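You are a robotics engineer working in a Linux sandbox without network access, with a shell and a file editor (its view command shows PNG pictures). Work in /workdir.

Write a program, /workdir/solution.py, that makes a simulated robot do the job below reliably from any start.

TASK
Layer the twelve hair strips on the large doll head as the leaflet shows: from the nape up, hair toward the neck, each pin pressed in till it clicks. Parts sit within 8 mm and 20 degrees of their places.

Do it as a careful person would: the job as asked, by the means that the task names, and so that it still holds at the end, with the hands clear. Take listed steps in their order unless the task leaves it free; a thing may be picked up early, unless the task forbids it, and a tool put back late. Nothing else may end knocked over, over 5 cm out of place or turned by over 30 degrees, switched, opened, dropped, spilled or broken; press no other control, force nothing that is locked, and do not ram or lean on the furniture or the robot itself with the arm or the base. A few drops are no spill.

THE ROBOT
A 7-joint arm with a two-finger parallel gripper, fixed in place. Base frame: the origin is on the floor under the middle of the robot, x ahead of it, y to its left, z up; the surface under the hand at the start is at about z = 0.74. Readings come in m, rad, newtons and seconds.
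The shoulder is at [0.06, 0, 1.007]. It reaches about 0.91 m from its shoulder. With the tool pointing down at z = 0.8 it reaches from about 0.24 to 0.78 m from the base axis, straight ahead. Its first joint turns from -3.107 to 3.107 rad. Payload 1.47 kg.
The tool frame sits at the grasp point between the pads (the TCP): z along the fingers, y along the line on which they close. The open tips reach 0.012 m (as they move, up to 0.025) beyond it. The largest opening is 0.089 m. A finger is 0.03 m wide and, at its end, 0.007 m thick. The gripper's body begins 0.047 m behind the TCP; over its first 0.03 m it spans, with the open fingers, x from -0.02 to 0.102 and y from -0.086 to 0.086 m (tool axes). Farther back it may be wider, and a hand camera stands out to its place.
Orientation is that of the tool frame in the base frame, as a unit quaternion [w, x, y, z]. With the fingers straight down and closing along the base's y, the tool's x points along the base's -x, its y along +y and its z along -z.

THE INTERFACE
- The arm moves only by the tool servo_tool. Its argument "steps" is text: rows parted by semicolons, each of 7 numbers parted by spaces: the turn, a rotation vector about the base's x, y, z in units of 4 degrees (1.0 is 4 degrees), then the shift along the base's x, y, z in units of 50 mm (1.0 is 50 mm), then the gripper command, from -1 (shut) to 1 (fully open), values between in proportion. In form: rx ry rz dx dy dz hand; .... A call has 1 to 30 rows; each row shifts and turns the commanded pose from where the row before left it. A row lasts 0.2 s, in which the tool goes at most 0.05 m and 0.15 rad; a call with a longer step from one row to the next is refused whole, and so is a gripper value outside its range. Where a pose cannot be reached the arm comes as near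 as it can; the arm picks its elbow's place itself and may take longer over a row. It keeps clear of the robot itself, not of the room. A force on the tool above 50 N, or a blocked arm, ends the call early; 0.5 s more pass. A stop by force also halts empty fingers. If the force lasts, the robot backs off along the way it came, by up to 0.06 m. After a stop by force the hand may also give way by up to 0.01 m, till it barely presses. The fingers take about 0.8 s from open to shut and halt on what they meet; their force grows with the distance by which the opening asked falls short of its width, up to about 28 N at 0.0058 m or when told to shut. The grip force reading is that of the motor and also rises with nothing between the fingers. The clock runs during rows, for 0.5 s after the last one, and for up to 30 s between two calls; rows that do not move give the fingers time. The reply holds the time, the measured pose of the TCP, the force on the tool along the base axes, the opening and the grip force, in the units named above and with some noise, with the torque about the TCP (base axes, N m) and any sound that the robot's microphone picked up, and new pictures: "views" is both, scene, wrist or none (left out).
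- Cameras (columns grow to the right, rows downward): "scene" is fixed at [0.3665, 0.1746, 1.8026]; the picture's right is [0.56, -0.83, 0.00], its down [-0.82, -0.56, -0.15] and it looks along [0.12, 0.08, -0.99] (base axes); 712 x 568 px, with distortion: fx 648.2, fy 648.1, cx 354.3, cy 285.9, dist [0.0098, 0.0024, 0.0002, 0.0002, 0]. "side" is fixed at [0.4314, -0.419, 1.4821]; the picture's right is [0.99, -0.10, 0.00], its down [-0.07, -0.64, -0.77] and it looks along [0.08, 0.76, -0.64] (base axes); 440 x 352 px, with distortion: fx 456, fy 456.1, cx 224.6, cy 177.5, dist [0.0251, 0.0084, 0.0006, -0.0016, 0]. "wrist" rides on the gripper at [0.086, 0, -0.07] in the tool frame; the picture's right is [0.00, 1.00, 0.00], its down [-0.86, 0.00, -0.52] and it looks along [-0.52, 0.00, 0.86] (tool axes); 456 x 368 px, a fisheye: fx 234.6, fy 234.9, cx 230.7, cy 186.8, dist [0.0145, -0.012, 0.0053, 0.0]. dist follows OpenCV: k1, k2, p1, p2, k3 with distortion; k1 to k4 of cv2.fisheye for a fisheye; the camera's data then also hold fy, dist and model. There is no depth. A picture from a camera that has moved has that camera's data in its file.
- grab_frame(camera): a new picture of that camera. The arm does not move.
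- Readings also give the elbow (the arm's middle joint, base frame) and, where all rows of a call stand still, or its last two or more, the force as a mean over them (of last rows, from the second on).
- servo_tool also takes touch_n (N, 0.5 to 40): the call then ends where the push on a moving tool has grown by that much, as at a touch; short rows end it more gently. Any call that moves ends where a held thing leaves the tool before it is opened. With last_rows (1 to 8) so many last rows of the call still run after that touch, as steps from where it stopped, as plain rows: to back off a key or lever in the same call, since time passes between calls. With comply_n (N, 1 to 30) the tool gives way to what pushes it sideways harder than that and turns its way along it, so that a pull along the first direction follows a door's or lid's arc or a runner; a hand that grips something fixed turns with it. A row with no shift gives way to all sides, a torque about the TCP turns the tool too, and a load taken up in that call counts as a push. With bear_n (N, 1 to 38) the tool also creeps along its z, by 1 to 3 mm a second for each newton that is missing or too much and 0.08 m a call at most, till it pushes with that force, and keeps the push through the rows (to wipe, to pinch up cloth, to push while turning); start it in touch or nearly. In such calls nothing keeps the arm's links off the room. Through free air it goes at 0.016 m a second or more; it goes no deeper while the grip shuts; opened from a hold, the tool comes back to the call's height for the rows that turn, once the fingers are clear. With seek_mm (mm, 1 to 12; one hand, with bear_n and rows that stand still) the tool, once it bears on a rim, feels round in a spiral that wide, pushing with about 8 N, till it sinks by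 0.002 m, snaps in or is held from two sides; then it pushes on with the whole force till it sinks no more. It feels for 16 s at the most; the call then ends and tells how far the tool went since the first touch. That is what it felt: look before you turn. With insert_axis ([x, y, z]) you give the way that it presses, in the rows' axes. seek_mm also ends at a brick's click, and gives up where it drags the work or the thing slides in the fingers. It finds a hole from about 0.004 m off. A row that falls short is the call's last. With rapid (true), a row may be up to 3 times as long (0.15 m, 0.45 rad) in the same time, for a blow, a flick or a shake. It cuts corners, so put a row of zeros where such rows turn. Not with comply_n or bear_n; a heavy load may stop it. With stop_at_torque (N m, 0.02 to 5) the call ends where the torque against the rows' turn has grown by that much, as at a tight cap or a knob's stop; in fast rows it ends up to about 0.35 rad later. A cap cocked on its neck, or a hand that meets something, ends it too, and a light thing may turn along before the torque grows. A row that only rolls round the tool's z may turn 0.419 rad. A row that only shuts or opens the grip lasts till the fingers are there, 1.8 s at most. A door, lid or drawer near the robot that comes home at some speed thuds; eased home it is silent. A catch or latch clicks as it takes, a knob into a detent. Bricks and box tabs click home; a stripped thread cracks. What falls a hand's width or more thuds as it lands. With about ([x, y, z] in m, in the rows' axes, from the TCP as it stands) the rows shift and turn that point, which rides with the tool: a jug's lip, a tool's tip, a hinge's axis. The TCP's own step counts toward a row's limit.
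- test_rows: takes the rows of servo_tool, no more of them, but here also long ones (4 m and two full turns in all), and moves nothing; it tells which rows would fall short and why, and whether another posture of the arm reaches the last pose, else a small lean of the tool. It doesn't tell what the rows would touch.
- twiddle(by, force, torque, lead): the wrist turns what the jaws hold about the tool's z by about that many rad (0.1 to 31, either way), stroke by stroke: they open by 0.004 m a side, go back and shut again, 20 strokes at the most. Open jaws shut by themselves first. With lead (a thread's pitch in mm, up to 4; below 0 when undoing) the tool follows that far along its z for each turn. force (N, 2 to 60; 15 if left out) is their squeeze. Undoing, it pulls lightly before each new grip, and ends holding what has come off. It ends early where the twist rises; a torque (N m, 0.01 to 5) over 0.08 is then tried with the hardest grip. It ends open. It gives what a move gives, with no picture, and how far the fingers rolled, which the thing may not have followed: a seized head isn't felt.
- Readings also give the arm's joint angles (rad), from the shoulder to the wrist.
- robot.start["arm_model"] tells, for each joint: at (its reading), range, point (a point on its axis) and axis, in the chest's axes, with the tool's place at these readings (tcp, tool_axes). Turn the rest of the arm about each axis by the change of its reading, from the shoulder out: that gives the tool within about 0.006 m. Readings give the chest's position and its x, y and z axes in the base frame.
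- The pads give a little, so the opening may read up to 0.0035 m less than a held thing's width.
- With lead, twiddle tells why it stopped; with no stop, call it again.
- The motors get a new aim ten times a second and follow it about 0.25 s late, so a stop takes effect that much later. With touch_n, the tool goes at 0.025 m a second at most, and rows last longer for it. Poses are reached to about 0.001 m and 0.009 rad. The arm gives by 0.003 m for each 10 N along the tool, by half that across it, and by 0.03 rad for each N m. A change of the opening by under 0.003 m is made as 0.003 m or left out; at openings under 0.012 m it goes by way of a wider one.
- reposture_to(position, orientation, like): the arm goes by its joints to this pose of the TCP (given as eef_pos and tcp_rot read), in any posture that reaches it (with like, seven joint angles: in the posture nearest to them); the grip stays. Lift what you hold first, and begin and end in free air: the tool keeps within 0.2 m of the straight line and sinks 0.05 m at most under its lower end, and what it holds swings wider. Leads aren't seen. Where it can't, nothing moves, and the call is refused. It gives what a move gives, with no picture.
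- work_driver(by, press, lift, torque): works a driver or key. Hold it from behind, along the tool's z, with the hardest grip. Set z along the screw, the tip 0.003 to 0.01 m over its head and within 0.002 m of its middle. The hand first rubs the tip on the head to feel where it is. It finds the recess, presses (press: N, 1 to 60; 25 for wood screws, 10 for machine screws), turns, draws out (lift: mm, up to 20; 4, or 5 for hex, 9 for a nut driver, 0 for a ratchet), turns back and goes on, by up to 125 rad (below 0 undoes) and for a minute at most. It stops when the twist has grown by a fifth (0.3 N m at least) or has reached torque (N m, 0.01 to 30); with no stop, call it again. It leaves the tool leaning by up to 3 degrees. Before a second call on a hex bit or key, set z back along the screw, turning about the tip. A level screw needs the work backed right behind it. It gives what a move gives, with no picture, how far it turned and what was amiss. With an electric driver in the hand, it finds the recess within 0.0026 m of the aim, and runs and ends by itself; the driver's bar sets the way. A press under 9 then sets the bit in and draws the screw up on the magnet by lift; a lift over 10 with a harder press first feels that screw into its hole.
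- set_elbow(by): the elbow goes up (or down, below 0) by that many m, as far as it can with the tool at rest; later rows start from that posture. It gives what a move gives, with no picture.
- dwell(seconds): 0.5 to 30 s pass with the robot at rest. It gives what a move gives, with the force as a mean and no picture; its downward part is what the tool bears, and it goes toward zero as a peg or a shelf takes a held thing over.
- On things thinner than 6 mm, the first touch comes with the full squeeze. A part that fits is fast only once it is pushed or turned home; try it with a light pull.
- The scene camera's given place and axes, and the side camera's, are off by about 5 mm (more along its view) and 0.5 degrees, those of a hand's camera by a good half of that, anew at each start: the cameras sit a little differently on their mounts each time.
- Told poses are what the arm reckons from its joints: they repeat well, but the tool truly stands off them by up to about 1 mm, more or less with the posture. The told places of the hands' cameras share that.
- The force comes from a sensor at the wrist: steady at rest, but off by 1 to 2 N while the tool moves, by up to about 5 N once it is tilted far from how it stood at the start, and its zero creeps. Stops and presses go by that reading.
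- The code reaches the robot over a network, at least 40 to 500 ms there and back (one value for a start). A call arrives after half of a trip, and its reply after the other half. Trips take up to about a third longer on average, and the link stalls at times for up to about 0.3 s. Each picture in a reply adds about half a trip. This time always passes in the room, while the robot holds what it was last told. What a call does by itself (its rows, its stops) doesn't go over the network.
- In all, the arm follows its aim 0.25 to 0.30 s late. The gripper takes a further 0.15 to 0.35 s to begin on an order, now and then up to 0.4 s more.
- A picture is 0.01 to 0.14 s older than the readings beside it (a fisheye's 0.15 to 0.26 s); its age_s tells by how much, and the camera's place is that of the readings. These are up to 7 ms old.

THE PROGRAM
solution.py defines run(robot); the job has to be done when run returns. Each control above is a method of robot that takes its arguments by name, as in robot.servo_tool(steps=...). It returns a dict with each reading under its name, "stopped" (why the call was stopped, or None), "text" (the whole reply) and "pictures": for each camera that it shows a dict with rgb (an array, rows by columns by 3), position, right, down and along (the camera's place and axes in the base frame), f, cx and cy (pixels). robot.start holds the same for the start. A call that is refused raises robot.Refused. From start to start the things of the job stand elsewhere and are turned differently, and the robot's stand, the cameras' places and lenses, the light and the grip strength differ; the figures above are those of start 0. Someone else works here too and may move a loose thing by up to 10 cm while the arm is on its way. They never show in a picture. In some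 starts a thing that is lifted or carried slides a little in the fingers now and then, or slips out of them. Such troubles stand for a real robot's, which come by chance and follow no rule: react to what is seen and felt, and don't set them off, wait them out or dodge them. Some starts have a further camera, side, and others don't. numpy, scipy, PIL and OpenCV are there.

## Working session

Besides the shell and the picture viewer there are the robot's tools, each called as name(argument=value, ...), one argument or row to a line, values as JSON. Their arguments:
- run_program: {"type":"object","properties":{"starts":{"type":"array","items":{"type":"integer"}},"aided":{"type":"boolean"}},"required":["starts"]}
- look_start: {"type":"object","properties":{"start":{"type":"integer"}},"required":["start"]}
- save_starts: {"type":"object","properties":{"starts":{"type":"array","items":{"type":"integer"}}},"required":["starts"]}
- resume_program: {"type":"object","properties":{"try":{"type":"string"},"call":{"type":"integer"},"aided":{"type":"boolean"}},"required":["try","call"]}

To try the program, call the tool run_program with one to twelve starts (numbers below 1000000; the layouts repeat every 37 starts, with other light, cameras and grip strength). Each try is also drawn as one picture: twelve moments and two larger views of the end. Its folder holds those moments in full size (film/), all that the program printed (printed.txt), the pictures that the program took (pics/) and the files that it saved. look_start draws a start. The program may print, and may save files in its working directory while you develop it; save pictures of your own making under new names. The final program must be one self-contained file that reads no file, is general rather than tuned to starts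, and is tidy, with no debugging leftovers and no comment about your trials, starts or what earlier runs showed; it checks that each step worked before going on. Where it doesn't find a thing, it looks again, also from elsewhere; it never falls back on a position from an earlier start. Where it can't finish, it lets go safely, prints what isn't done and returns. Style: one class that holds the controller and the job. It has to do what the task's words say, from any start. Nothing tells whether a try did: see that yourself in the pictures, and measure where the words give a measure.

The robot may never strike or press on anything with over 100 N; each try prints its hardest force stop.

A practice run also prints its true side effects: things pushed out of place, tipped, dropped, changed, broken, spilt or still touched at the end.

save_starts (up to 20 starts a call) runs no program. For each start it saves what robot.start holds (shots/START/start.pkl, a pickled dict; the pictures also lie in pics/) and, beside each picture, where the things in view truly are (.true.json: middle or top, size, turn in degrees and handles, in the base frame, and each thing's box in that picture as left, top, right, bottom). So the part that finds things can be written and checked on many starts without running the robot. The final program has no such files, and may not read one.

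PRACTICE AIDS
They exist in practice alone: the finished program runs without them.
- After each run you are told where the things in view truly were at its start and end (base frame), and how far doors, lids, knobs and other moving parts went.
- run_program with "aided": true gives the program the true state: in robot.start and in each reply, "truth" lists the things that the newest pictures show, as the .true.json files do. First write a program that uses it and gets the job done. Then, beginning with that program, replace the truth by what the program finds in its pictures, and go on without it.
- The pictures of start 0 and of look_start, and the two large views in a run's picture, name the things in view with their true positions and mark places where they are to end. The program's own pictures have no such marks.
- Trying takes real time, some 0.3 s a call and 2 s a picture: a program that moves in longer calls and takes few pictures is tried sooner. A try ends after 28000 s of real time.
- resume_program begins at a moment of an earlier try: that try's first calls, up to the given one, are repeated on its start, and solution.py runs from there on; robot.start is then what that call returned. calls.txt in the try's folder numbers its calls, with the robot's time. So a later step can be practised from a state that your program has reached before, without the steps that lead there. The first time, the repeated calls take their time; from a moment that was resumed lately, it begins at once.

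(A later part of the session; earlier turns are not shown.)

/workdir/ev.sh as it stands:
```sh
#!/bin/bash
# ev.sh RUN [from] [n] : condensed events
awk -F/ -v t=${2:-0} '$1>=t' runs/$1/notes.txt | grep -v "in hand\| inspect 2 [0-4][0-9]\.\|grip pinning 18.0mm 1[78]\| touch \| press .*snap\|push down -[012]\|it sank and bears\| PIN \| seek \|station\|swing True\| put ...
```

run_program(
  starts=[165,166,167,168,169,170,171,172,173,174,175,176],
)

```text
start 165: the program ran to its end; ended at 1489 s after 748 calls; force stops 0; side effects: none; picture: runs/030_start165/film.png
truly, at the start (base frame, m): pinned hair strip middle [0.579, 0.34, 0.744], turned 11.0 degrees; pinned hair strip middle [0.727, 0.278, 0.744], turned -117.0 degrees; pinned hair strip middle [0.452, 0.244, 0.751], turned 157.0 degrees; pinned hair strip middle [0.505, 0.022, 0.744], turned -150.0 degrees; pinned hair strip middle [0.365, 0.172, 0.744], turned -25.0 degrees; pinned hair strip middle [0.402, 0.324, 0.744], turned 146.0 degrees; pinned hair strip middle [0.737, 0.118, 0.748], turned 152.0 degrees; pinned hair strip middle [0.574, 0.097, 0.744], turned -47.0 degrees; pinned hair strip middle [0.677, 0.317, 0.744], turned -57.0 degrees; pinned hair strip middle [0.533, 0.287, 0.744], turned -144.0 degrees; pinned hair strip middle [0.647, 0.214, 0.744], turned -155.0 degrees; pinned hair strip middle [0.584, 0.262, 0.744], turned -43.0 degrees
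truly, at the end (base frame, m): pinned hair strip middle [0.496, 0.186, 0.881], turned -57.0 degrees; pinned hair strip middle [0.505, 0.148, 0.876], turned -44.0 degrees; pinned hair strip middle [0.524, 0.22, 0.882], turned -58.0 degrees; pinned hair strip middle [0.528, 0.128, 0.869], turned -31.0 degrees; pinned hair strip middle [0.509, 0.202, 0.886], turned -56.0 degrees; pinned hair strip middle [0.558, 0.153, 0.886], turned -35.0 degrees; pinned hair strip middle [0.577, 0.167, 0.882], turned -32.0 degrees; pinned hair strip middle [0.547, 0.191, 0.895], turned -46.0 degrees; pinned hair strip middle [0.485, 0.172, 0.869], turned -59.0 degrees; pinned hair strip middle [0.542, 0.14, 0.881], turned -36.0 degrees; pinned hair strip middle [0.517, 0.161, 0.889], turned -45.0 degrees; pinned hair strip middle [0.532, 0.176, 0.895], turned -45.0 degrees; doll eye box middle [0.293, 0.322, 0.748], turned 39.0 degrees; lace card middle [0.37, 0.401, 0.748], turned 48.0 degrees; leaflet middle [0.776, 0.42, 0.873], turned -45.0 degrees
truly, parts that move: teal mailer right inner wall turns from 90 (shut) to 0 (open) degrees: 0 at the start, 0 to 0 on the way, 0 at the end; teal mailer right wall top turns from 90 (shut) to 0 (open) degrees: 0 at the start, 0 to 0 on the way, 0 at the end
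All twelve strips are pinned.
cpu 199

start 166: the program ran to its end; ended at 3873 s after 2520 calls; force stops 0; side effects: none; picture: runs/030_start166/film.png
truly, at the start (base frame, m): pinned hair strip middle [0.745, 0.459, 0.744], turned 31.0 degrees; pinned hair strip middle [0.572, 0.457, 0.744], turned 51.0 degrees; pinned hair strip middle [0.483, 0.292, 0.75], turned 59.0 degrees; pinned hair strip middle [0.691, 0.189, 0.744], turned 41.0 degrees; pinned hair strip middle [0.623, 0.341, 0.748], turned -129.0 degrees; pinned hair strip middle [0.494, 0.382, 0.748], turned 158.0 degrees; pinned hair strip middle [0.463, 0.095, 0.744], turned 3.0 degrees; pinned hair strip middle [0.488, 0.192, 0.748], turned 118.0 degrees; pinned hair strip middle [0.79, 0.289, 0.744], turned -142.0 degrees; pinned hair strip middle [0.762, 0.025, 0.74], turned -93.0 degrees; pinned hair strip middle [0.707, 0.267, 0.744], turned -42.0 degrees; pinned hair strip middle [0.791, 0.162, 0.748], turned -12.0 degrees
truly, at the end (base frame, m): pinned hair strip middle [0.745, 0.459, 0.744], turned 31.0 degrees; pinned hair strip middle [0.564, 0.279, 0.869], turned -104.0 degrees; pinned hair strip middle [0.564, 0.218, 0.869], turned -76.0 degrees; pinned hair strip middle [0.603, 0.214, 0.886], turned -80.0 degrees; pinned hair strip middle [0.652, 0.207, 0.865], turned 43.0 degrees; pinned hair strip middle [0.582, 0.28, 0.881], turned -98.0 degrees; pinned hair strip middle [0.562, 0.248, 0.876], turned -90.0 degrees; pinned hair strip middle [0.6, 0.248, 0.895], turned -90.0 degrees; pinned hair strip middle [0.603, 0.283, 0.886], turned -99.0 degrees; pinned hair strip middle [0.582, 0.216, 0.881], turned -80.0 degrees; pinned hair strip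 middle [0.579, 0.248, 0.889], turned -90.0 degrees; pinned hair strip middle [0.779, 0.159, 0.754], turned -140.0 degrees; doll eye box middle [0.535, 0.52, 0.748], turned -6.0 degrees; lace card middle [0.645, 0.522, 0.748], turned 3.0 degrees; leaflet middle [0.946, 0.248, 0.873], turned -90.0 degrees; doll hairbrush middle [0.771, 0.52, 0.748], turned -2.0 degrees
truly, parts that move: teal mailer right inner wall turns from 90 (shut) to 0 (open) degrees: 0 at the start, 0 to 0 on the way, 0 at the end; teal mailer right wall top turns from 90 (shut) to 0 (open) degrees: 0 at the start, 0 to 0 on the way, 0 at the end; teal mailer right front ear turns from 90 (shut) to 0 (open) degrees: -0 at the start, -0 to -0 on the way, -0 at the end
Not done: 10 of 12 strips are on the head; one of them has come loose and could not be pinned afresh.
cpu 577

start 167: the program ran to its end; ended at 1448 s after 824 calls; force stops 0; side effects: none; picture: runs/030_start167/film.png
truly, at the start (base frame, m): pinned hair strip middle [0.44, 0.712, 0.756], turned -135.0 degrees; pinned hair strip middle [0.59, 0.555, 0.744], turned 168.0 degrees; pinned hair strip middle [0.387, 0.752, 0.744], turned 48.0 degrees; pinned hair strip middle [0.302, 0.661, 0.744], turned 178.0 degrees; pinned hair strip middle [0.512, 0.531, 0.744], turned 87.0 degrees; pinned hair strip middle [0.495, 0.643, 0.744], turned -70.0 degrees; pinned hair strip middle [0.261, 0.439, 0.744], turned -53.0 degrees; pinned hair strip middle [0.632, 0.394, 0.744], turned -162.0 degrees; pinned hair strip middle [0.544, 0.304, 0.751], turned -56.0 degrees; pinned hair strip middle [0.481, 0.447, 0.744], turned -119.0 degrees; pinned hair strip middle [0.444, 0.551, 0.744], turned -61.0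 degrees; pinned hair strip middle [0.644, 0.508, 0.756], turned 45.0 degrees; doll eye box middle [0.152, 0.605, 0.748], turned 39.0 degrees
truly, at the end (base frame, m): pinned hair strip middle [0.382, 0.503, 0.882], turned -57.0 degrees; pinned hair strip middle [0.368, 0.485, 0.886], turned -56.0 degrees; pinned hair strip middle [0.406, 0.474, 0.895], turned -45.0 degrees; pinned hair strip middle [0.355, 0.468, 0.881], turned -54.0 degrees; pinned hair strip middle [0.4, 0.423, 0.882], turned -39.0 degrees; pinned hair strip middle [0.363, 0.431, 0.876], turned -45.0 degrees; pinned hair strip middle [0.376, 0.444, 0.889], turned -45.0 degrees; pinned hair strip middle [0.387, 0.411, 0.869], turned -31.0 degrees; pinned hair strip middle [0.417, 0.436, 0.886], turned -35.0 degrees; pinned hair strip middle [0.391, 0.458, 0.895], turned -44.0 degrees; pinned hair strip middle [0.343, 0.454, 0.869], turned -59.0 degrees; pinned hair strip middle [0.436, 0.45, 0.882], turned -31.0 degrees; doll eye box middle [0.152, 0.605, 0.748], turned 39.0 degrees; lace card middle [0.228, 0.684, 0.748], turned 48.0 degrees; leaflet middle [0.635, 0.703, 0.873], turned -45.0 degrees
truly, parts that move: teal mailer right inner wall turns from 90 (shut) to 0 (open) degrees: 0 at the start, 0 to 0 on the way, 0 at the end; teal mailer right wall top turns from 90 (shut) to 0 (open) degrees: 0 at the start, 0 to 0 on the way, 0 at the end; teal mailer right lid wing turns from 90 (shut) to 0 (open) degrees: 0 at the start, 0 to 0 on the way, 0 at the end
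All twelve strips are pinned.
cpu 202

start 168: the program ran to its end; ended at 1433 s after 790 calls; force stops 0; side effects: none; picture: runs/030_start168/film.png
truly, at the start (base frame, m): pinned hair strip middle [0.332, 0.433, 0.744], turned 135.0 degrees; pinned hair strip middle [0.536, 0.397, 0.751], turned 49.0 degrees; pinned hair strip middle [0.41, 0.424, 0.744], turned -133.0 degrees; pinned hair strip middle [0.442, 0.475, 0.744], turned -89.0 degrees; pinned hair strip middle [0.266, 0.391, 0.748], turned -79.0 degrees; pinned hair strip middle [0.122, 0.388, 0.744], turned 162.0 degrees; pinned hair strip middle [0.471, 0.193, 0.744], turned 126.0 degrees; pinned hair strip middle [0.317, 0.225, 0.744], turned 123.0 degrees; pinned hair strip middle [0.213, 0.318, 0.744], turned 157.0 degrees; pinned hair strip middle [0.586, 0.268, 0.744], turned -30.0 degrees; pinned hair strip middle [0.266, 0.554, 0.744], turned 110.0 degrees; pinned hair strip middle [0.426, 0.314, 0.744], turned 4.0 degrees; doll eye box middle [0.081, 0.463, 0.748], turned 39.0 degrees; lace card middle [0.158, 0.542, 0.748], turned 48.0 degrees; teal mailer right inner wall middle [0.073, 0.599, 0.741], turned to 0.0 degrees (shut 90.0, open 0.0); teal mailer right wall top middle [0.045, 0.627, 0.741], turned to 0.0 degrees (shut 90.0, open 0.0)
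truly, at the end (base frame, m): pinned hair strip middle [0.284, 0.326, 0.881], turned -53.0 degrees; pinned hair strip middle [0.316, 0.27, 0.869], turned -32.0 degrees; pinned hair strip middle [0.305, 0.302, 0.889], turned -46.0 degrees; pinned hair strip middle [0.33, 0.281, 0.881], turned -35.0 degrees; pinned hair strip middle [0.335, 0.332, 0.895], turned -45.0 degrees; pinned hair strip middle [0.346, 0.295, 0.886], turned -35.0 degrees; pinned hair strip middle [0.365, 0.309, 0.882], turned -32.0 degrees; pinned hair strip middle [0.311, 0.362, 0.882], turned -60.0 degrees; pinned hair strip middle [0.297, 0.344, 0.886], turned -55.0 degrees; pinned hair strip middle [0.293, 0.289, 0.876], turned -44.0 degrees; pinned hair strip middle [0.273, 0.313, 0.869], turned -59.0 degrees; pinned hair strip middle [0.32, 0.317, 0.895], turned -46.0 degrees; doll eye box middle [0.081, 0.463, 0.748], turned 39.0 degrees; lace card middle [0.158, 0.542, 0.748], turned 48.0 degrees; leaflet middle [0.568, 0.556, 0.873], turned -45.0 degrees
truly, parts that move: teal mailer right inner wall turns from 90 (shut) to 0 (open) degrees: 0 at the start, 0 to 0 on the way, 0 at the end; teal mailer right wall top turns from 90 (shut) to 0 (open) degrees: 0 at the start, 0 to 0 on the way, 0 at the end
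All twelve strips are pinned.
cpu 265

start 169: the program ran to its end; ended at 1673 s after 838 calls; force stops 0; side effects: none; picture: runs/030_start169/film.png
truly, at the start (base frame, m): pinned hair strip middle [0.575, -0.011, 0.744], turned -105.0 degrees; pinned hair strip middle [0.747, -0.166, 0.744], turned 91.0 degrees; pinned hair strip middle [0.541, -0.281, 0.744], turned 140.0 degrees; pinned hair strip middle [0.639, -0.309, 0.751], turned 9.0 degrees; pinned hair strip middle [0.792, -0.231, 0.744], turned 76.0 degrees; pinned hair strip middle [0.479, -0.071, 0.744], turned -44.0 degrees; pinned hair strip middle [0.537, -0.39, 0.751], turned -153.0 degrees; pinned hair strip middle [0.729, -0.412, 0.744], turned 4.0 degrees; pinned hair strip middle [0.812, -0.179, 0.744], turned -84.0 degrees; pinned hair strip middle [0.473, -0.305, 0.744], turned 128.0 degrees; pinned hair strip middle [0.718, -0.235, 0.744], turned 179.0 degrees; pinned hair strip middle [0.812, -0.396, 0.748], turned 112.0 degrees
truly, at the end (base frame, m): pinned hair strip middle [0.582, -0.17, 0.881], turned -99.0 degrees; pinned hair strip middle [0.582, -0.234, 0.881], turned -80.0 degrees; pinned hair strip middle [0.6, -0.202, 0.895], turned -90.0 degrees; pinned hair strip middle [0.603, -0.167, 0.886], turned -100.0 degrees; pinned hair strip middle [0.603, -0.237, 0.886], turned -78.0 degrees; pinned hair strip middle [0.58, -0.202, 0.889], turned -89.0 degrees; pinned hair strip middle [0.564, -0.232, 0.869], turned -77.0 degrees; pinned hair strip middle [0.622, -0.202, 0.895], turned -90.0 degrees; pinned hair strip middle [0.626, -0.24, 0.882], turned -76.0 degrees; pinned hair strip middle [0.562, -0.202, 0.876], turned -90.0 degrees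; pinned hair strip middle [0.564, -0.171, 0.869], turned -103.0 degrees; pinned hair strip middle [0.626, -0.164, 0.882], turned -103.0 degrees; doll eye box middle [0.535, 0.07, 0.748], turned -6.0 degrees; lace card middle [0.645, 0.072, 0.748], turned 3.0 degrees; leaflet middle [0.946, -0.202, 0.873], turned -90.0 degrees; doll hairbrush middle [0.771, 0.07, 0.748], turned -2.0 degrees
truly, parts that move: teal mailer right inner wall turns from 90 (shut) to 0 (open) degrees: 0 at the start, 0 to 0 on the way, 0 at the end; teal mailer right wall top turns from 90 (shut) to 0 (open) degrees: 0 at the start, 0 to 0 on the way, 0 at the end; teal mailer right front ear turns from 90 (shut) to 0 (open) degrees: -0 at the start, -0 to -0 on the way, -0 at the end
All twelve strips are pinned.
cpu 197

start 170: the program ran to its end; ended at 1238 s after 612 calls; force stops 0; side effects: none; picture: runs/030_start170/film.png
truly, at the start (base frame, m): pinned hair strip middle [0.231, 0.462, 0.744], turned -47.0 degrees; pinned hair strip middle [0.415, 0.376, 0.744], turned -139.0 degrees; pinned hair strip middle [0.352, 0.444, 0.751], turned -146.0 degrees; pinned hair strip middle [0.466, 0.344, 0.744], turned -50.0 degrees; pinned hair strip middle [0.235, 0.267, 0.744], turned -52.0 degrees; pinned hair strip middle [0.202, 0.374, 0.752], turned 93.0 degrees; pinned hair strip middle [0.536, 0.326, 0.748], turned -71.0 degrees; pinned hair strip middle [0.557, 0.206, 0.744], turned -15.0 degrees; pinned hair strip middle [0.446, 0.463, 0.744], turned -178.0 degrees; pinned hair strip middle [0.345, 0.169, 0.744], turned 17.0 degrees; pinned hair strip middle [0.509, 0.425, 0.744], turned -159.0 degrees; pinned hair strip middle [0.609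, 0.331, 0.756], turned 45.0 degrees; cracked eye middle [0.594, 0.042, 0.757], turned -45.0 degrees; face plate middle [0.721, -0.007, 0.818], turned -45.0 degrees
truly, at the end (base frame, m): pinned hair strip middle [0.308, 0.278, 0.869], turned -59.0 degrees; pinned hair strip middle [0.333, 0.308, 0.886], turned -54.0 degrees; pinned hair strip middle [0.365, 0.246, 0.881], turned -36.0 degrees; pinned hair strip middle [0.341, 0.267, 0.889], turned -44.0 degrees; pinned hair strip middle [0.4, 0.273, 0.883], turned -34.0 degrees; pinned hair strip middle [0.347, 0.327, 0.882], turned -59.0 degrees; pinned hair strip middle [0.319, 0.292, 0.881], turned -56.0 degrees; pinned hair strip middle [0.37, 0.298, 0.895], turned -47.0 degrees; pinned hair strip middle [0.351, 0.235, 0.869], turned -32.0 degrees; pinned hair strip middle [0.382, 0.259, 0.886], turned -36.0 degrees; pinned hair strip middle [0.328, 0.254, 0.876], turned -45.0 degrees; pinned hair strip middle [0.355, 0.282, 0.895], turned -45.0 degrees; doll eye box middle [0.117, 0.428, 0.748], turned 39.0 degrees; lace card middle [0.193, 0.507, 0.748], turned 48.0 degrees; leaflet middle [0.599, 0.526, 0.873], turned -45.0 degrees
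truly, parts that move: teal mailer right inner wall turns from 90 (shut) to 0 (open) degrees: 0 at the start, 0 to 0 on the way, 0 at the end; teal mailer right wall top turns from 90 (shut) to 0 (open) degrees: 0 at the start, 0 to 0 on the way, 0 at the end
All twelve strips are pinned.
cpu 173

start 171: the program ran to its end; ended at 1284 s after 722 calls; force stops 0; side effects: none; picture: runs/030_start171/film.png
truly, at the start (base frame, m): pinned hair strip middle [0.564, 0.51, 0.744], turned -55.0 degrees; pinned hair strip middle [0.648, 0.305, 0.744], turned 53.0 degrees; pinned hair strip middle [0.395, 0.284, 0.751], turned 60.0 degrees; pinned hair strip middle [0.675, 0.361, 0.744], turned 43.0 degrees; pinned hair strip middle [0.488, 0.412, 0.744], turned -61.0 degrees; pinned hair strip middle [0.571, 0.099, 0.744], turned 145.0 degrees; pinned hair strip middle [0.452, 0.195, 0.744], turned -83.0 degrees; pinned hair strip middle [0.581, 0.352, 0.744], turned -55.0 degrees; pinned hair strip middle [0.677, 0.227, 0.744], turned -142.0 degrees; pinned hair strip middle [0.608, 0.421, 0.754], turned 120.0 degrees; pinned hair strip middle [0.727, 0.062, 0.744], turned 24.0 degrees; pinned hair strip middle [0.75, 0.263, 0.748], turned 104.0 degrees; teal mailer right front ear middle [0.187, 0.489, 0.741], turned to -0.0 degrees (shut 90.0, open 0.0); teal mailer right wall top middle [0.293, 0.521, 0.741], turned to 0.0 degrees (shut 90.0, open 0.0); teal mailer right outer wall middle [0.264, 0.549, 0.741], turned to -0.0 degrees (shut 90.0, open 0.0); teal mailer right inner wall middle [0.32, 0.493, 0.741], turned to 0.0 degrees (shut 90.0, open 0.0)
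truly, at the end (base frame, m): pinned hair strip middle [0.553, 0.196, 0.889], turned -45.0 degrees; pinned hair strip middle [0.593, 0.189, 0.886], turned -38.0 degrees; pinned hair strip middle [0.563, 0.164, 0.869], turned -31.0 degrees; pinned hair strip middle [0.54, 0.184, 0.876], turned -45.0 degrees; pinned hair strip middle [0.545, 0.238, 0.886], turned -55.0 degrees; pinned hair strip middle [0.532, 0.221, 0.881], turned -54.0 degrees; pinned hair strip middle [0.612, 0.202, 0.882], turned -31.0 degrees; pinned hair strip middle [0.577, 0.175, 0.881], turned -36.0 degrees; pinned hair strip middle [0.567, 0.211, 0.895], turned -44.0 degrees; pinned hair strip middle [0.559, 0.256, 0.882], turned -58.0 degrees; pinned hair strip middle [0.52, 0.207, 0.868], turned -60.0 degrees; pinned hair strip middle [0.583, 0.226, 0.895], turned -44.0 degrees; doll eye box middle [0.329, 0.357, 0.748], turned 39.0 degrees; lace card middle [0.405, 0.436, 0.748], turned 48.0 degrees; leaflet middle [0.812, 0.455, 0.873], turned -45.0 degrees
truly, parts that move: teal mailer right front ear turns from 90 (shut) to 0 (open) degrees: -0 at the start, -0 to -0 on the way, -0 at the end; teal mailer right wall top turns from 90 (shut) to 0 (open) degrees: 0 at the start, 0 to 0 on the way, 0 at the end; teal mailer right outer wall turns from 90 (shut) to 0 (open) degrees: -0 at the start, -0 to -0 on the way, -0 at the end; teal mailer right inner wall turns from 90 (shut) to 0 (open) degrees: 0 at the start, 0 to 0 on the way, 0 at the end
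All twelve strips are pinned.
cpu 195

start 172: the program ran to its end; ended at 2162 s after 1114 calls; force stops 0; side effects: none; picture: runs/030_start172/film.png
truly, at the start (base frame, m): pinned hair strip middle [0.22, 0.593, 0.744], turned -52.0 degrees; pinned hair strip middle [0.261, 0.406, 0.744], turned 56.0 degrees; pinned hair strip middle [0.482, 0.55, 0.744], turned 87.0 degrees; pinned hair strip middle [0.2, 0.479, 0.744], turned 64.0 degrees; pinned hair strip middle [0.481, 0.408, 0.75], turned -9.0 degrees; pinned hair strip middle [0.485, 0.648, 0.751], turned 143.0 degrees; pinned hair strip middle [0.559, 0.336, 0.74], turned -140.0 degrees; pinned hair strip middle [0.538, 0.595, 0.744], turned -154.0 degrees; pinned hair strip middle [0.53, 0.49, 0.744], turned -43.0 degrees; pinned hair strip middle [0.393, 0.366, 0.744], turned -48.0 degrees; pinned hair strip middle [0.42, 0.602, 0.744], turned 77.0 degrees; pinned hair strip middle [0.509, 0.284, 0.744], turned 121.0 degrees; doll eye box middle [0.152, 0.605, 0.748], turned 39.0 degrees
truly, at the end (base frame, m): pinned hair strip middle [0.363, 0.431, 0.876], turned -46.0 degrees; pinned hair strip middle [0.343, 0.455, 0.869], turned -59.0 degrees; pinned hair strip middle [0.355, 0.468, 0.881], turned -54.0 degrees; pinned hair strip middle [0.4, 0.423, 0.882], turned -38.0 degrees; pinned hair strip middle [0.406, 0.474, 0.895], turned -45.0 degrees; pinned hair strip middle [0.382, 0.503, 0.882], turned -58.0 degrees; pinned hair strip middle [0.376, 0.444, 0.889], turned -44.0 degrees; pinned hair strip middle [0.368, 0.485, 0.886], turned -55.0 degrees; pinned hair strip middle [0.386, 0.411, 0.869], turned -32.0 degrees; pinned hair strip middle [0.436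, 0.45, 0.882], turned -32.0 degrees; pinned hair strip middle [0.391, 0.458, 0.895], turned -45.0 degrees; pinned hair strip middle [0.417, 0.436, 0.886], turned -35.0 degrees; doll eye box middle [0.152, 0.605, 0.748], turned 39.0 degrees; lace card middle [0.228, 0.684, 0.748], turned 48.0 degrees; leaflet middle [0.635, 0.699, 0.873], turned -45.0 degrees; doll hairbrush middle [0.319, 0.771, 0.748], turned 43.0 degrees
truly, parts that move: teal mailer right inner wall turns from 90 (shut) to 0 (open) degrees: 0 at the start, 0 to 0 on the way, 0 at the end; teal mailer right wall top turns from 90 (shut) to 0 (open) degrees: 0 at the start, 0 to 0 on the way, 0 at the end; teal mailer right front ear turns from 90 (shut) to 0 (open) degrees: -0 at the start, -0 to -0 on the way, -0 at the end
All twelve strips are pinned.
cpu 272

start 173: the program ran to its end; ended at 1571 s after 925 calls; force stops 0; side effects: none; picture: runs/030_start173/film.png
truly, at the start (base frame, m): pinned hair strip middle [0.61, 0.458, 0.744], turned -11.0 degrees; pinned hair strip middle [0.408, 0.517, 0.751], turned 72.0 degrees; pinned hair strip middle [0.527, 0.392, 0.744], turned 78.0 degrees; pinned hair strip middle [0.461, 0.61, 0.744], turned -138.0 degrees; pinned hair strip middle [0.608, 0.349, 0.744], turned -66.0 degrees; pinned hair strip middle [0.233, 0.378, 0.744], turned 12.0 degrees; pinned hair strip middle [0.505, 0.105, 0.744], turned 79.0 degrees; pinned hair strip middle [0.461, 0.215, 0.744], turned 10.0 degrees; pinned hair strip middle [0.361, 0.241, 0.744], turned 28.0 degrees; pinned hair strip middle [0.413, 0.425, 0.754], turned 143.0 degrees; pinned hair strip middle [0.689, 0.304, 0.751], turned -136.0 degrees; pinned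 hair strip middle [0.678, 0.244, 0.743], turned 45.0 degrees; doll eye box middle [0.223, 0.463, 0.748], turned 39.0 degrees
truly, at the end (base frame, m): pinned hair strip middle [0.47, 0.282, 0.881], turned -38.0 degrees; pinned hair strip middle [0.457, 0.27, 0.869], turned -31.0 degrees; pinned hair strip middle [0.488, 0.295, 0.886], turned -35.0 degrees; pinned hair strip middle [0.439, 0.344, 0.886], turned -56.0 degrees; pinned hair strip middle [0.426, 0.326, 0.881], turned -53.0 degrees; pinned hair strip middle [0.453, 0.362, 0.882], turned -58.0 degrees; pinned hair strip middle [0.434, 0.29, 0.876], turned -46.0 degrees; pinned hair strip middle [0.506, 0.309, 0.882], turned -31.0 degrees; pinned hair strip middle [0.461, 0.317, 0.895], turned -45.0 degrees; pinned hair strip middle [0.476, 0.333, 0.895], turned -46.0 degrees; pinned hair strip middle [0.414, 0.313, 0.869], turned -59.0 degrees; pinned hair strip middle [0.446, 0.302, 0.889], turned -45.0 degrees; doll eye box middle [0.223, 0.463, 0.748], turned 39.0 degrees; lace card middle [0.299, 0.542, 0.748], turned 48.0 degrees; leaflet middle [0.705, 0.561, 0.873], turned -45.0 degrees; doll hairbrush middle [0.39, 0.63, 0.748], turned 43.0 degrees
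truly, parts that move: teal mailer right inner wall turns from 90 (shut) to 0 (open) degrees: 0 at the start, 0 to 0 on the way, 0 at the end; teal mailer right wall top turns from 90 (shut) to 0 (open) degrees: 0 at the start, 0 to 0 on the way, 0 at the end; teal mailer right front ear turns from 90 (shut) to 0 (open) degrees: -0 at the start, -0 to -0 on the way, -0 at the end
All twelve strips are pinned.
cpu 252

start 174: the program ran to its end; ended at 1365 s after 747 calls; force stops 0; side effects: none; picture: runs/030_start174/film.png
truly, at the start (base frame, m): pinned hair strip middle [0.618, 0.017, 0.744], turned 121.0 degrees; pinned hair strip middle [0.65, 0.11, 0.744], turned -55.0 degrees; pinned hair strip middle [0.544, 0.013, 0.744], turned 110.0 degrees; pinned hair strip middle [0.659, 0.177, 0.744], turned 68.0 degrees; pinned hair strip middle [0.418, 0.226, 0.744], turned -14.0 degrees; pinned hair strip middle [0.484, 0.16, 0.75], turned -7.0 degrees; pinned hair strip middle [0.473, 0.025, 0.744], turned 40.0 degrees; pinned hair strip middle [0.425, -0.091, 0.744], turned -155.0 degrees; pinned hair strip middle [0.733, 0.158, 0.744], turned -34.0 degrees; pinned hair strip middle [0.684, -0.114, 0.744], turned -32.0 degrees; pinned hair strip middle [0.709, -0.046, 0.756], turned 0.0 degrees; pinned hair strip middle [0.715, 0.082, 0.744], turned 13.0 degrees; face plate middle [0.605, -0.365, 0.818], turned -90.0 degrees; blue eye middle [0.614, -0.347, 0.804], turned -90.0 degrees; blue eye middle [0.614, -0.383, 0.804], turned -90.0 degrees; cracked eye middle [0.55, -0.24, 0.757], turned -90.0 degrees
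truly, at the end (base frame, m): pinned hair strip middle [0.553, 0.133, 0.886], turned -100.0 degrees; pinned hair strip middle [0.55, 0.097, 0.895], turned -87.0 degrees; pinned hair strip middle [0.572, 0.099, 0.895], turned -91.0 degrees; pinned hair strip middle [0.532, 0.13, 0.881], turned -98.0 degrees; pinned hair strip middle [0.532, 0.067, 0.881], turned -82.0 degrees; pinned hair strip middle [0.576, 0.136, 0.882], turned -104.0 degrees; pinned hair strip middle [0.576, 0.06, 0.882], turned -76.0 degrees; pinned hair strip middle [0.512, 0.098, 0.876], turned -89.0 degrees; pinned hair strip middle [0.514, 0.129, 0.869], turned -104.0 degrees; pinned hair strip middle [0.529, 0.098, 0.889], turned -90.0 degrees; pinned hair strip middle [0.553, 0.064, 0.886], turned -80.0 degrees; pinned hair strip middle [0.514, 0.068, 0.869], turned -77.0 degrees; doll eye box middle [0.485, 0.37, 0.748], turned -6.0 degrees; lace card middle [0.595, 0.372, 0.748], turned 3.0 degrees; leaflet middle [0.896, 0.098, 0.873], turned -90.0 degrees
truly, parts that move: teal mailer right inner wall turns from 90 (shut) to 0 (open) degrees: 0 at the start, 0 to 0 on the way, 0 at the end; teal mailer right front ear turns from 90 (shut) to 0 (open) degrees: -0 at the start, -0 to -0 on the way, -0 at the end; teal mailer right wall top turns from 90 (shut) to 0 (open) degrees: 0 at the start, 0 to 0 on the way, 0 at the end
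All twelve strips are pinned.
cpu 194

start 175: the program ran to its end; ended at 1536 s after 790 calls; force stops 0; side effects: none; picture: runs/030_start175/film.png
truly, at the start (base frame, m): pinned hair strip middle [0.199, 0.583, 0.748], turned -15.0 degrees; pinned hair strip middle [0.251, 0.656, 0.744], turned 29.0 degrees; pinned hair strip middle [0.212, 0.371, 0.748], turned -37.0 degrees; pinned hair strip middle [0.23, 0.514, 0.744], turned -11.0 degrees; pinned hair strip middle [0.105, 0.582, 0.748], turned 35.0 degrees; pinned hair strip middle [0.091, 0.658, 0.744], turned -176.0 degrees; pinned hair strip middle [0.482, 0.411, 0.751], turned -66.0 degrees; pinned hair strip middle [0.291, 0.585, 0.744], turned -65.0 degrees; pinned hair strip middle [0.373, 0.351, 0.744], turned 88.0 degrees; pinned hair strip middle [0.498, 0.495, 0.751], turned -54.0 degrees; pinned hair strip middle [0.329, 0.658, 0.744], turned 167.0 degrees; pinned hair strip middle [0.36, 0.57, 0.744], turned 68.0 degrees
truly, at the end (base frame, m): pinned hair strip middle [0.302, 0.472, 0.895], turned 1.0 degrees; pinned hair strip middle [0.302, 0.43, 0.889], turned 0.0 degrees; pinned hair strip middle [0.264, 0.476, 0.882], turned -16.0 degrees; pinned hair strip middle [0.34, 0.476, 0.882], turned 14.0 degrees; pinned hair strip middle [0.302, 0.45, 0.895], turned 0.0 degrees; pinned hair strip middle [0.302, 0.412, 0.876], turned 0.0 degrees; pinned hair strip middle [0.271, 0.414, 0.869], turned -14.0 degrees; pinned hair strip middle [0.334, 0.432, 0.881], turned 10.0 degrees; pinned hair strip middle [0.333, 0.414, 0.869], turned 14.0 degrees; pinned hair strip middle [0.267, 0.453, 0.886], turned -10.0 degrees; pinned hair strip middle [0.337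, 0.453, 0.886], turned 11.0 degrees; pinned hair strip middle [0.27, 0.432, 0.881], turned -9.0 degrees; doll eye box middle [0.03, 0.385, 0.748], turned 84.0 degrees; lace card middle [0.028, 0.495, 0.748], turned 93.0 degrees; leaflet middle [0.302, 0.796, 0.873], turned 0.0 degrees; doll hairbrush middle [0.03, 0.621, 0.748], turned 88.0 degrees
truly, parts that move: teal mailer right inner wall turns from 90 (shut) to 0 (open) degrees: 0 at the start, 0 to 0 on the way, 0 at the end; teal mailer right lid wing turns from 90 (shut) to 0 (open) degrees: 0 at the start, 0 to 0 on the way, 0 at the end; teal mailer right wall top turns from 90 (shut) to 0 (open) degrees: 0 at the start, 0 to 0 on the way, 0 at the end
All twelve strips are pinned.
cpu 190

start 176: the program ran to its end; ended at 1445 s after 737 calls; force stops 0; side effects: none; picture: runs/030_start176/film.png
truly, at the start (base frame, m): pinned hair strip middle [0.493, 0.416, 0.748], turned -59.0 degrees; pinned hair strip middle [0.45, 0.359, 0.744], turned -15.0 degrees; pinned hair strip middle [0.426, 0.516, 0.744], turned 133.0 degrees; pinned hair strip middle [0.536, 0.33, 0.744], turned 49.0 degrees; pinned hair strip middle [0.569, 0.435, 0.744], turned -110.0 degrees; pinned hair strip middle [0.313, 0.302, 0.756], turned -135.0 degrees; pinned hair strip middle [0.24, 0.285, 0.744], turned 26.0 degrees; pinned hair strip middle [0.369, 0.275, 0.751], turned 116.0 degrees; pinned hair strip middle [0.462, 0.128, 0.744], turned 52.0 degrees; pinned hair strip middle [0.603, 0.298, 0.744], turned 174.0 degrees; pinned hair strip middle [0.533, 0.186, 0.744], turned 143.0 degrees; pinned hair strip middle [0.672, 0.339, 0.744], turned -136.0 degrees; doll eye box middle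 [0.223, 0.392, 0.748], turned 39.0 degrees; teal mailer right inner wall middle [0.214, 0.528, 0.741], turned to 0.0 degrees (shut 90.0, open 0.0); lace card middle [0.299, 0.472, 0.748], turned 48.0 degrees; teal mailer right wall top middle [0.187, 0.556, 0.741], turned to 0.0 degrees (shut 90.0, open 0.0)
truly, at the end (base frame, m): pinned hair strip middle [0.462, 0.246, 0.895], turned -43.0 degrees; pinned hair strip middle [0.477, 0.262, 0.895], turned -44.0 degrees; pinned hair strip middle [0.434, 0.219, 0.876], turned -45.0 degrees; pinned hair strip middle [0.488, 0.224, 0.886], turned -36.0 degrees; pinned hair strip middle [0.471, 0.211, 0.881], turned -36.0 degrees; pinned hair strip middle [0.506, 0.238, 0.882], turned -31.0 degrees; pinned hair strip middle [0.414, 0.242, 0.869], turned -59.0 degrees; pinned hair strip middle [0.453, 0.292, 0.882], turned -60.0 degrees; pinned hair strip middle [0.447, 0.232, 0.889], turned -45.0 degrees; pinned hair strip middle [0.457, 0.199, 0.869], turned -32.0 degrees; pinned hair strip middle [0.439, 0.273, 0.886], turned -57.0 degrees; pinned hair strip middle [0.426, 0.256, 0.881], turned -54.0 degrees; doll eye box middle [0.223, 0.392, 0.748], turned 39.0 degrees; lace card middle [0.299, 0.472, 0.748], turned 48.0 degrees; leaflet middle [0.705, 0.491, 0.873], turned -45.0 degrees
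truly, parts that move: teal mailer right inner wall turns from 90 (shut) to 0 (open) degrees: 0 at the start, 0 to 0 on the way, 0 at the end; teal mailer right wall top turns from 90 (shut) to 0 (open) degrees: 0 at the start, 0 to 0 on the way, 0 at the end
All twelve strips are pinned.
cpu 203
```

```bash
cd /workdir; grep -n "heard" runs/030_start166/notes.txt | head; ./ev.sh 030_start166 0 200 | awk '/UNPIN/{u++} u<4' | tail -52
```

```text
99:1151/662     heard: pop, thud latched 9
121:1424/838     heard: pop latched 9
42/27 search 12 0 [19, 20, 23, 23, 24, 25, 25, 25, 27, 30, 32, 42]
378/220 CARRY at [-115, 134, 7] hair 71 tilt 46 hand 14,1 cost 4.0 length
439/254 CARRY at [134, -16, 4] hair -0 tilt 17 hand 5,1 cost 2.5 hair
558/325 CARRY at [80, -59, 4] hair -48 tilt 18 hand -26,-0 cost 0.5 end
662/390 CARRY at [-122, -55, 7] hair 25 tilt 46 hand 61,4 cost 4.9 length skew 7
783/462 PUSH at [14, 93, 7] hair 144 tilt 47 hand -28,24 cost -1.1 z1 [105.0, -0.0]
803/469 pushed [37.1 1.0 1.7] [-2.1 0.6 3.7]
822/482 CARRY at [181, 40, 4] hair 128 tilt 17 hand -25,9 cost 1.8 end skew 7
952/553 PUSH at [181, -87, 8] hair -104 tilt 45 hand -14,-14 cost -5.2 z1 [-77.0, 21.0]
978/561 pushed [-74.8 21.1 4.2] [-0.9 1.0 1.6]
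1002/575 CARRY at [98, -66, 11] hair -102 tilt 172 hand -20,3 cost 10.6 pin
1029/591 put t172
1045/602 CARRY at [-90, 211, 11] hair -1 tilt 173 hand -43,2 cost 5.9 pin
1078/617 put t18
1151/662     heard: pop, thud latched 9
1154/664 UNPIN 9 9
1155/665    go failed [0.675, 0.196, 0.918] [0.672, 0.197, 0.916] [0.195, 1.244, -0.658, 0.367, 1.173, 1.991, 
1178/684 review [9, 18, 9, 18, 36, 18, 18, 36, 18, 9, 27, 9] [0, 0, 0, 0, 0, 0, 0, 0, 0, 9, 27, 9]
1224/717 search 3 9 [23, 25, 50]
1245/724 CARRY at [33, 82, 3] hair 119 tilt 19 hand 49,1 cost 3.7 hair
1266/735    STOP the held thing left the tool; the coanded pose is now the measured one [-0.5 1.6 1.0] 0.0
1266/735    swing False [1.04, 0.59, -0.19, 1.81, -0.98, 0.5, 1.73] [1.033, 0.675, -0.204, 1.679, -0.935, 0.63
1266/735    go failed [0.518, 0.458, 0.805] [0.555, 0.447, 0.826] [1.033, 0.675, -0.204, 1.679, -0.935, 0.634,
1320/778 search 3 9 [24, 32, 39]
1342/789 CARRY at [-30, 179, 11] hair 57 tilt 36 hand -13,5 cost 1.5 end skew 7
1424/838     heard: pop latched 9
1429/840 UNPIN 9 9
1430/841    go failed [0.675, 0.196, 0.918] [0.673, 0.196, 0.916] [0.195, 1.246, -0.667, 0.368, 1.185, 1.988, 
1449/855 review [9, 18, 9, 18, 36, 18, 18, 36, 18, 9, 27, 9] [0, 0, 0, 0, 0, 0, 0, 0, 0, 0, 27, 9]
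1492/887 search 2 10 [29, 75]
1492/887 UNPIN 9 9
1500/888    go failed [0.675, 0.196, 0.918] [0.474, 0.267, 0.87] [0.34, 0.054, 0.195, 2.396, 0.637, 0.41, -1.1
1516/902 review [9, 18, 9, 18, 36, 18, 18, 36, 18, 9, 36, 9] [0, 0, 0, 0, 0, 0, 0, 0, 0, 0, 36, 9]
1558/934 search 2 10 [26, 69]
```

View /workdir/runs/030_start166/film.png

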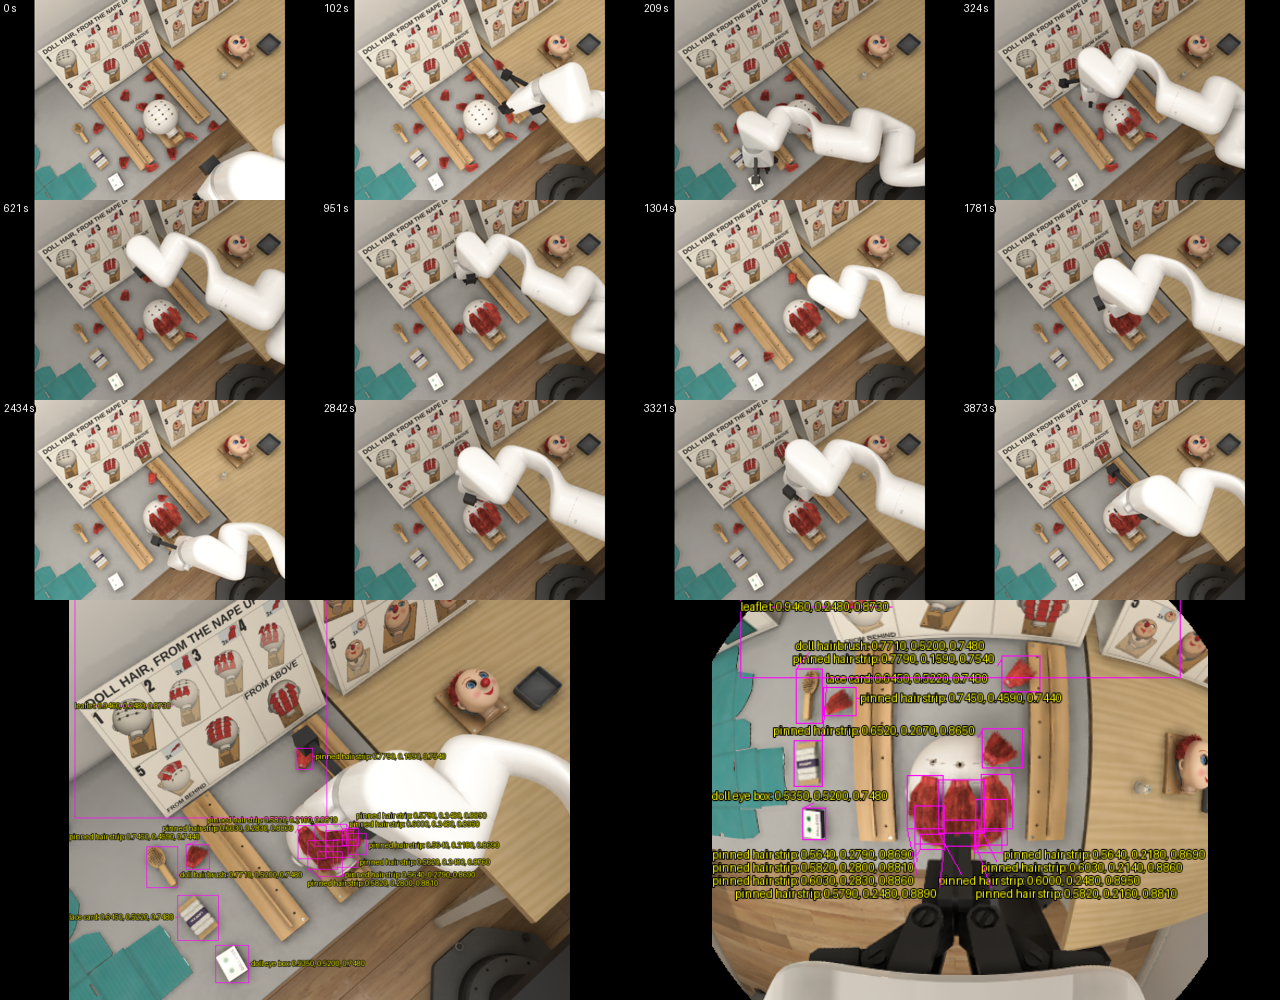

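```bash
cd /workdir && awk -F/ '($1>=1078 && $1<=1156)||($1>=1370&&$1<=1431)' runs/030_start166/notes.txt | cut -c1-170; awk '($1>=642 && $1<=665)||($1>=830&&$1<=841)' runs/030_start166/full.txt | cut -c1-190
```

```text
1078/617 put <574.8 455.2 767.3 y67 t70> 0.5mm pitch 74 fall 5 <564.5 458.5 743.8 y60 t18>
1102/631 inspect 2 20.7 <559.1 459.4 743.8 y62 t18> <564.5 458.5 743.8 y60 t18>
1102/631 PIN 9 at [-51, 211, 4] hair -28 tilt 18 fails 0 hand 24,-1 cost 2.0 lean 7
1118/641 grip pinning 18.0mm 18.0mm
1135/650 touch 4.8mm [-0.1 -0.2 39.9mm]
1146/659 press -0.9mm [1.2 -9.9 15.3] snap
1151/662     heard: pop, thud latched 9
1154/664 UNPIN 9 9
1155/665    go failed [0.675, 0.196, 0.918] [0.672, 0.197, 0.916] [0.195, 1.244, -0.658, 0.367, 1.173, 1.991, -0.206]
1383/811 inspect 2 21.1 <522.3 460.4 743.8 y-92 t18> <520.4 458.3 743.8 y-90 t18>
1383/811 PIN 9 at [-88, 212, 4] hair 178 tilt 18 fails 0 hand 25,-1 cost 0.5 lean 7
1396/818 grip pinning 18.0mm 18.0mm
1406/826 in hand 1.0 0.0
1409/827 touch 2.7mm [-0.4 -3.8 -0.6]
1419/835 press -0.6mm [0.4 -6.7 16.2] snap
1424/838     heard: pop latched 9
1429/840 UNPIN 9 9
1430/841    go failed [0.675, 0.196, 0.918] [0.673, 0.196, 0.916] [0.195, 1.246, -0.667, 0.368, 1.185, 1.988, -0.213]
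642 1119.8 [0.5459 0.4679 0.7928] [0.53, 1.23, 0.3, 0.66, 0.1, 1.47, -2.01] [ 0.   0.5 -1.3] 0.018 
643 1121.4 [0.5456 0.4676 0.833 ] [0.54, 1.2, 0.31, 0.59, 0.1, 1.56, -1.99] [ 0.   0.4 -1. ] 0.018 
644 1123.1 [0.554  0.4731 1.1357] [0.53, 0.77, 0.34, 0.56, 0.07, 1.58, -1.98] [-1.1  0.  -2.3] 0.018 
645 1128.6 [0.6085 0.1848 0.9678] [0.1, 0.67, -0.02, 1.17, 0.56, 1.68, -0.28] [-0.2  0.6 -0.8] 0.018 
646 1129.6 [0.6102 0.1855 0.9683] [0.1, 0.68, -0.02, 1.15, 0.56, 1.69, -0.26] [ 0.   0.2 -0.4] 0.018 
647 1130.7 [0.6093 0.1847 0.9677] [0.1, 0.68, -0.01, 1.16, 0.56, 1.69, -0.27] [-0.2  0.4 -0.8] 0.018 
648 1132.1 [0.6695 0.2053 0.903 ] [0.1, 1.13, 0.03, 0.56, 0.55, 1.8, -0.17] [-0.2  0.4 -0.7] 0.018 
649 1133.1 [0.6696 0.2054 0.9037] [0.1, 1.13, 0.03, 0.56, 0.55, 1.8, -0.18] [-0.12  0.32 -0.6 ] 0.018 
650 1135.4 [0.6669 0.208  0.898 ] [0.1, 1.09, 0.02, 0.66, 0.55, 1.75, -0.2] [ 0.1  0.3 -0.7] 0.018 stopped in row 9: the force on the tool changed by as much a
651 1136.7 [0.6663 0.2087 0.8969] [0.11, 1.08, 0.02, 0.67, 0.55, 1.74, -0.2] [ 0.8  0.6 -1. ] 0.018 
652 1137.9 [0.6658 0.2097 0.8954] [0.11, 1.06, 0.02, 0.71, 0.56, 1.72, -0.21] [ 5.4  2.2 -1.4] 0.018 
653 1139.1 [0.6657 0.2098 0.8952] [0.11, 1.06, 0.02, 0.72, 0.56, 1.72, -0.21] [6.2 1.2 0.6] 0.018 
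654 1140.4 [0.6653 0.21   0.8949] [0.11, 1.05, 0.02, 0.73, 0.56, 1.71, -0.21] [7.4 0.7 1.5] 0.018 
655 1141.6 [0.6651 0.2099 0.8948] [0.11, 1.04, 0.02, 0.75, 0.56, 1.7, -0.22] [9.1 0.4 3.4] 0.018 
656 1142.8 [0.665  0.2099 0.8948] [0.11, 1.03, 0.02, 0.76, 0.56, 1.7, -0.22] [ 9.8 -0.4  5.4] 0.018 
657 1144.0 [0.665  0.2099 0.8947] [0.11, 1.03, 0.02, 0.77, 0.56, 1.69, -0.22] [10.8 -0.9  6.4] 0.018 
658 1145.2 [0.6648 0.2101 0.8945] [0.11, 1.01, 0.01, 0.79, 0.56, 1.68, -0.23] [13.4 -1.7  8. ] 0.018 
659 1146.5 [0.6648 0.211  0.8938] [0.12, 1.01, 0.01, 0.8, 0.56, 1.67, -0.23] [15.5 -1.3  8.7] 0.018 
660 1147.5 [0.6651 0.2112 0.8934] [0.11, 1.05, 0.02, 0.73, 0.55, 1.71, -0.21] [ 4.9  3.7 -2.5] 0.018 
661 1149.2 [0.6652 0.2113 0.8934] [0.11, 1.05, 0.02, 0.73, 0.55, 1.71, -0.21] [-0.04  0.34 -0.69] 0.0248 
662 1151.3 [0.6728 0.196  0.9162] [0.2, 1.26, -0.77, 0.35, 1.28, 2.01, -0.22] [-0.1  0.3 -0.5] 0.0248 
663 1152.2 [0.6726 0.1953 0.9164] [0.2, 1.26, -0.77, 0.35, 1.28, 2.01, -0.22] [-0.2  0.5 -0.5] 0.0248 
664 1154.0 [0.6716 0.1974 0.9165] [0.2, 1.24, -0.66, 0.37, 1.17, 1.99, -0.21] [ 0.1  0.4 -0.8] 0.0248 
665 1155.1 [0.6718 0.197  0.9165] [0.2, 1.24, -0.66, 0.37, 1.17, 1.99, -0.21] [-0.11  0.45 -0.69] 0.0248 
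830 1413.1 [0.6647 0.21   0.8953] [0.08, 1.04, 0.11, 0.75, 0.47, 1.69, -0.19] [ 5.5 -1.   2.9] 0.018 
831 1414.3 [0.6648 0.21   0.8953] [0.08, 1.03, 0.11, 0.76, 0.47, 1.68, -0.19] [ 6.9 -1.6  4.2] 0.018 
832 1415.5 [0.6646 0.21   0.8952] [0.08, 1.03, 0.11, 0.77, 0.48, 1.68, -0.19] [ 8.4 -2.2  6.5] 0.018 
833 1416.8 [0.6645 0.2101 0.8952] [0.08, 1.02, 0.11, 0.78, 0.48, 1.67, -0.2] [ 9.4 -2.8  7.3] 0.018 
834 1418.0 [0.6643 0.2102 0.8949] [0.08, 1.01, 0.11, 0.79, 0.48, 1.66, -0.2] [ 9.8 -3.7  9.9] 0.018 
835 1419.2 [0.6643 0.2107 0.8944] [0.08, 1.0, 0.11, 0.81, 0.48, 1.65, -0.2] [13.5 -3.5 10.2] 0.018 
836 1420.2 [0.6645 0.2109 0.894 ] [0.08, 1.04, 0.12, 0.75, 0.47, 1.69, -0.19] [ 5.9  3.8 -1.5] 0.018 
837 1421.9 [0.6645 0.2109 0.8939] [0.08, 1.04, 0.12, 0.74, 0.47, 1.69, -0.19] [ 0.64  0.4  -0.19] 0.0248 
838 1424.4 [0.6721 0.1968 0.917 ] [0.21, 1.24, -0.72, 0.38, 1.23, 2.0, -0.22] [ 0.2  0.3 -0.2] 0.0248 
839 1427.7 [0.6732 0.1964 0.9164] [0.2, 1.25, -0.67, 0.37, 1.18, 1.99, -0.21] [0.2 0.3 0. ] 0.0248 
840 1428.8 [0.6732 0.1965 0.9163] [0.2, 1.25, -0.67, 0.37, 1.18, 1.99, -0.21] [0.2 0.4 0. ] 0.0248 
841 1429.7 [0.6732 0.1964 0.9163] [0.2, 1.25, -0.67, 0.37, 1.18, 1.99, -0.21] [ 0.15  0.41 -0.09] 0.0248 
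```

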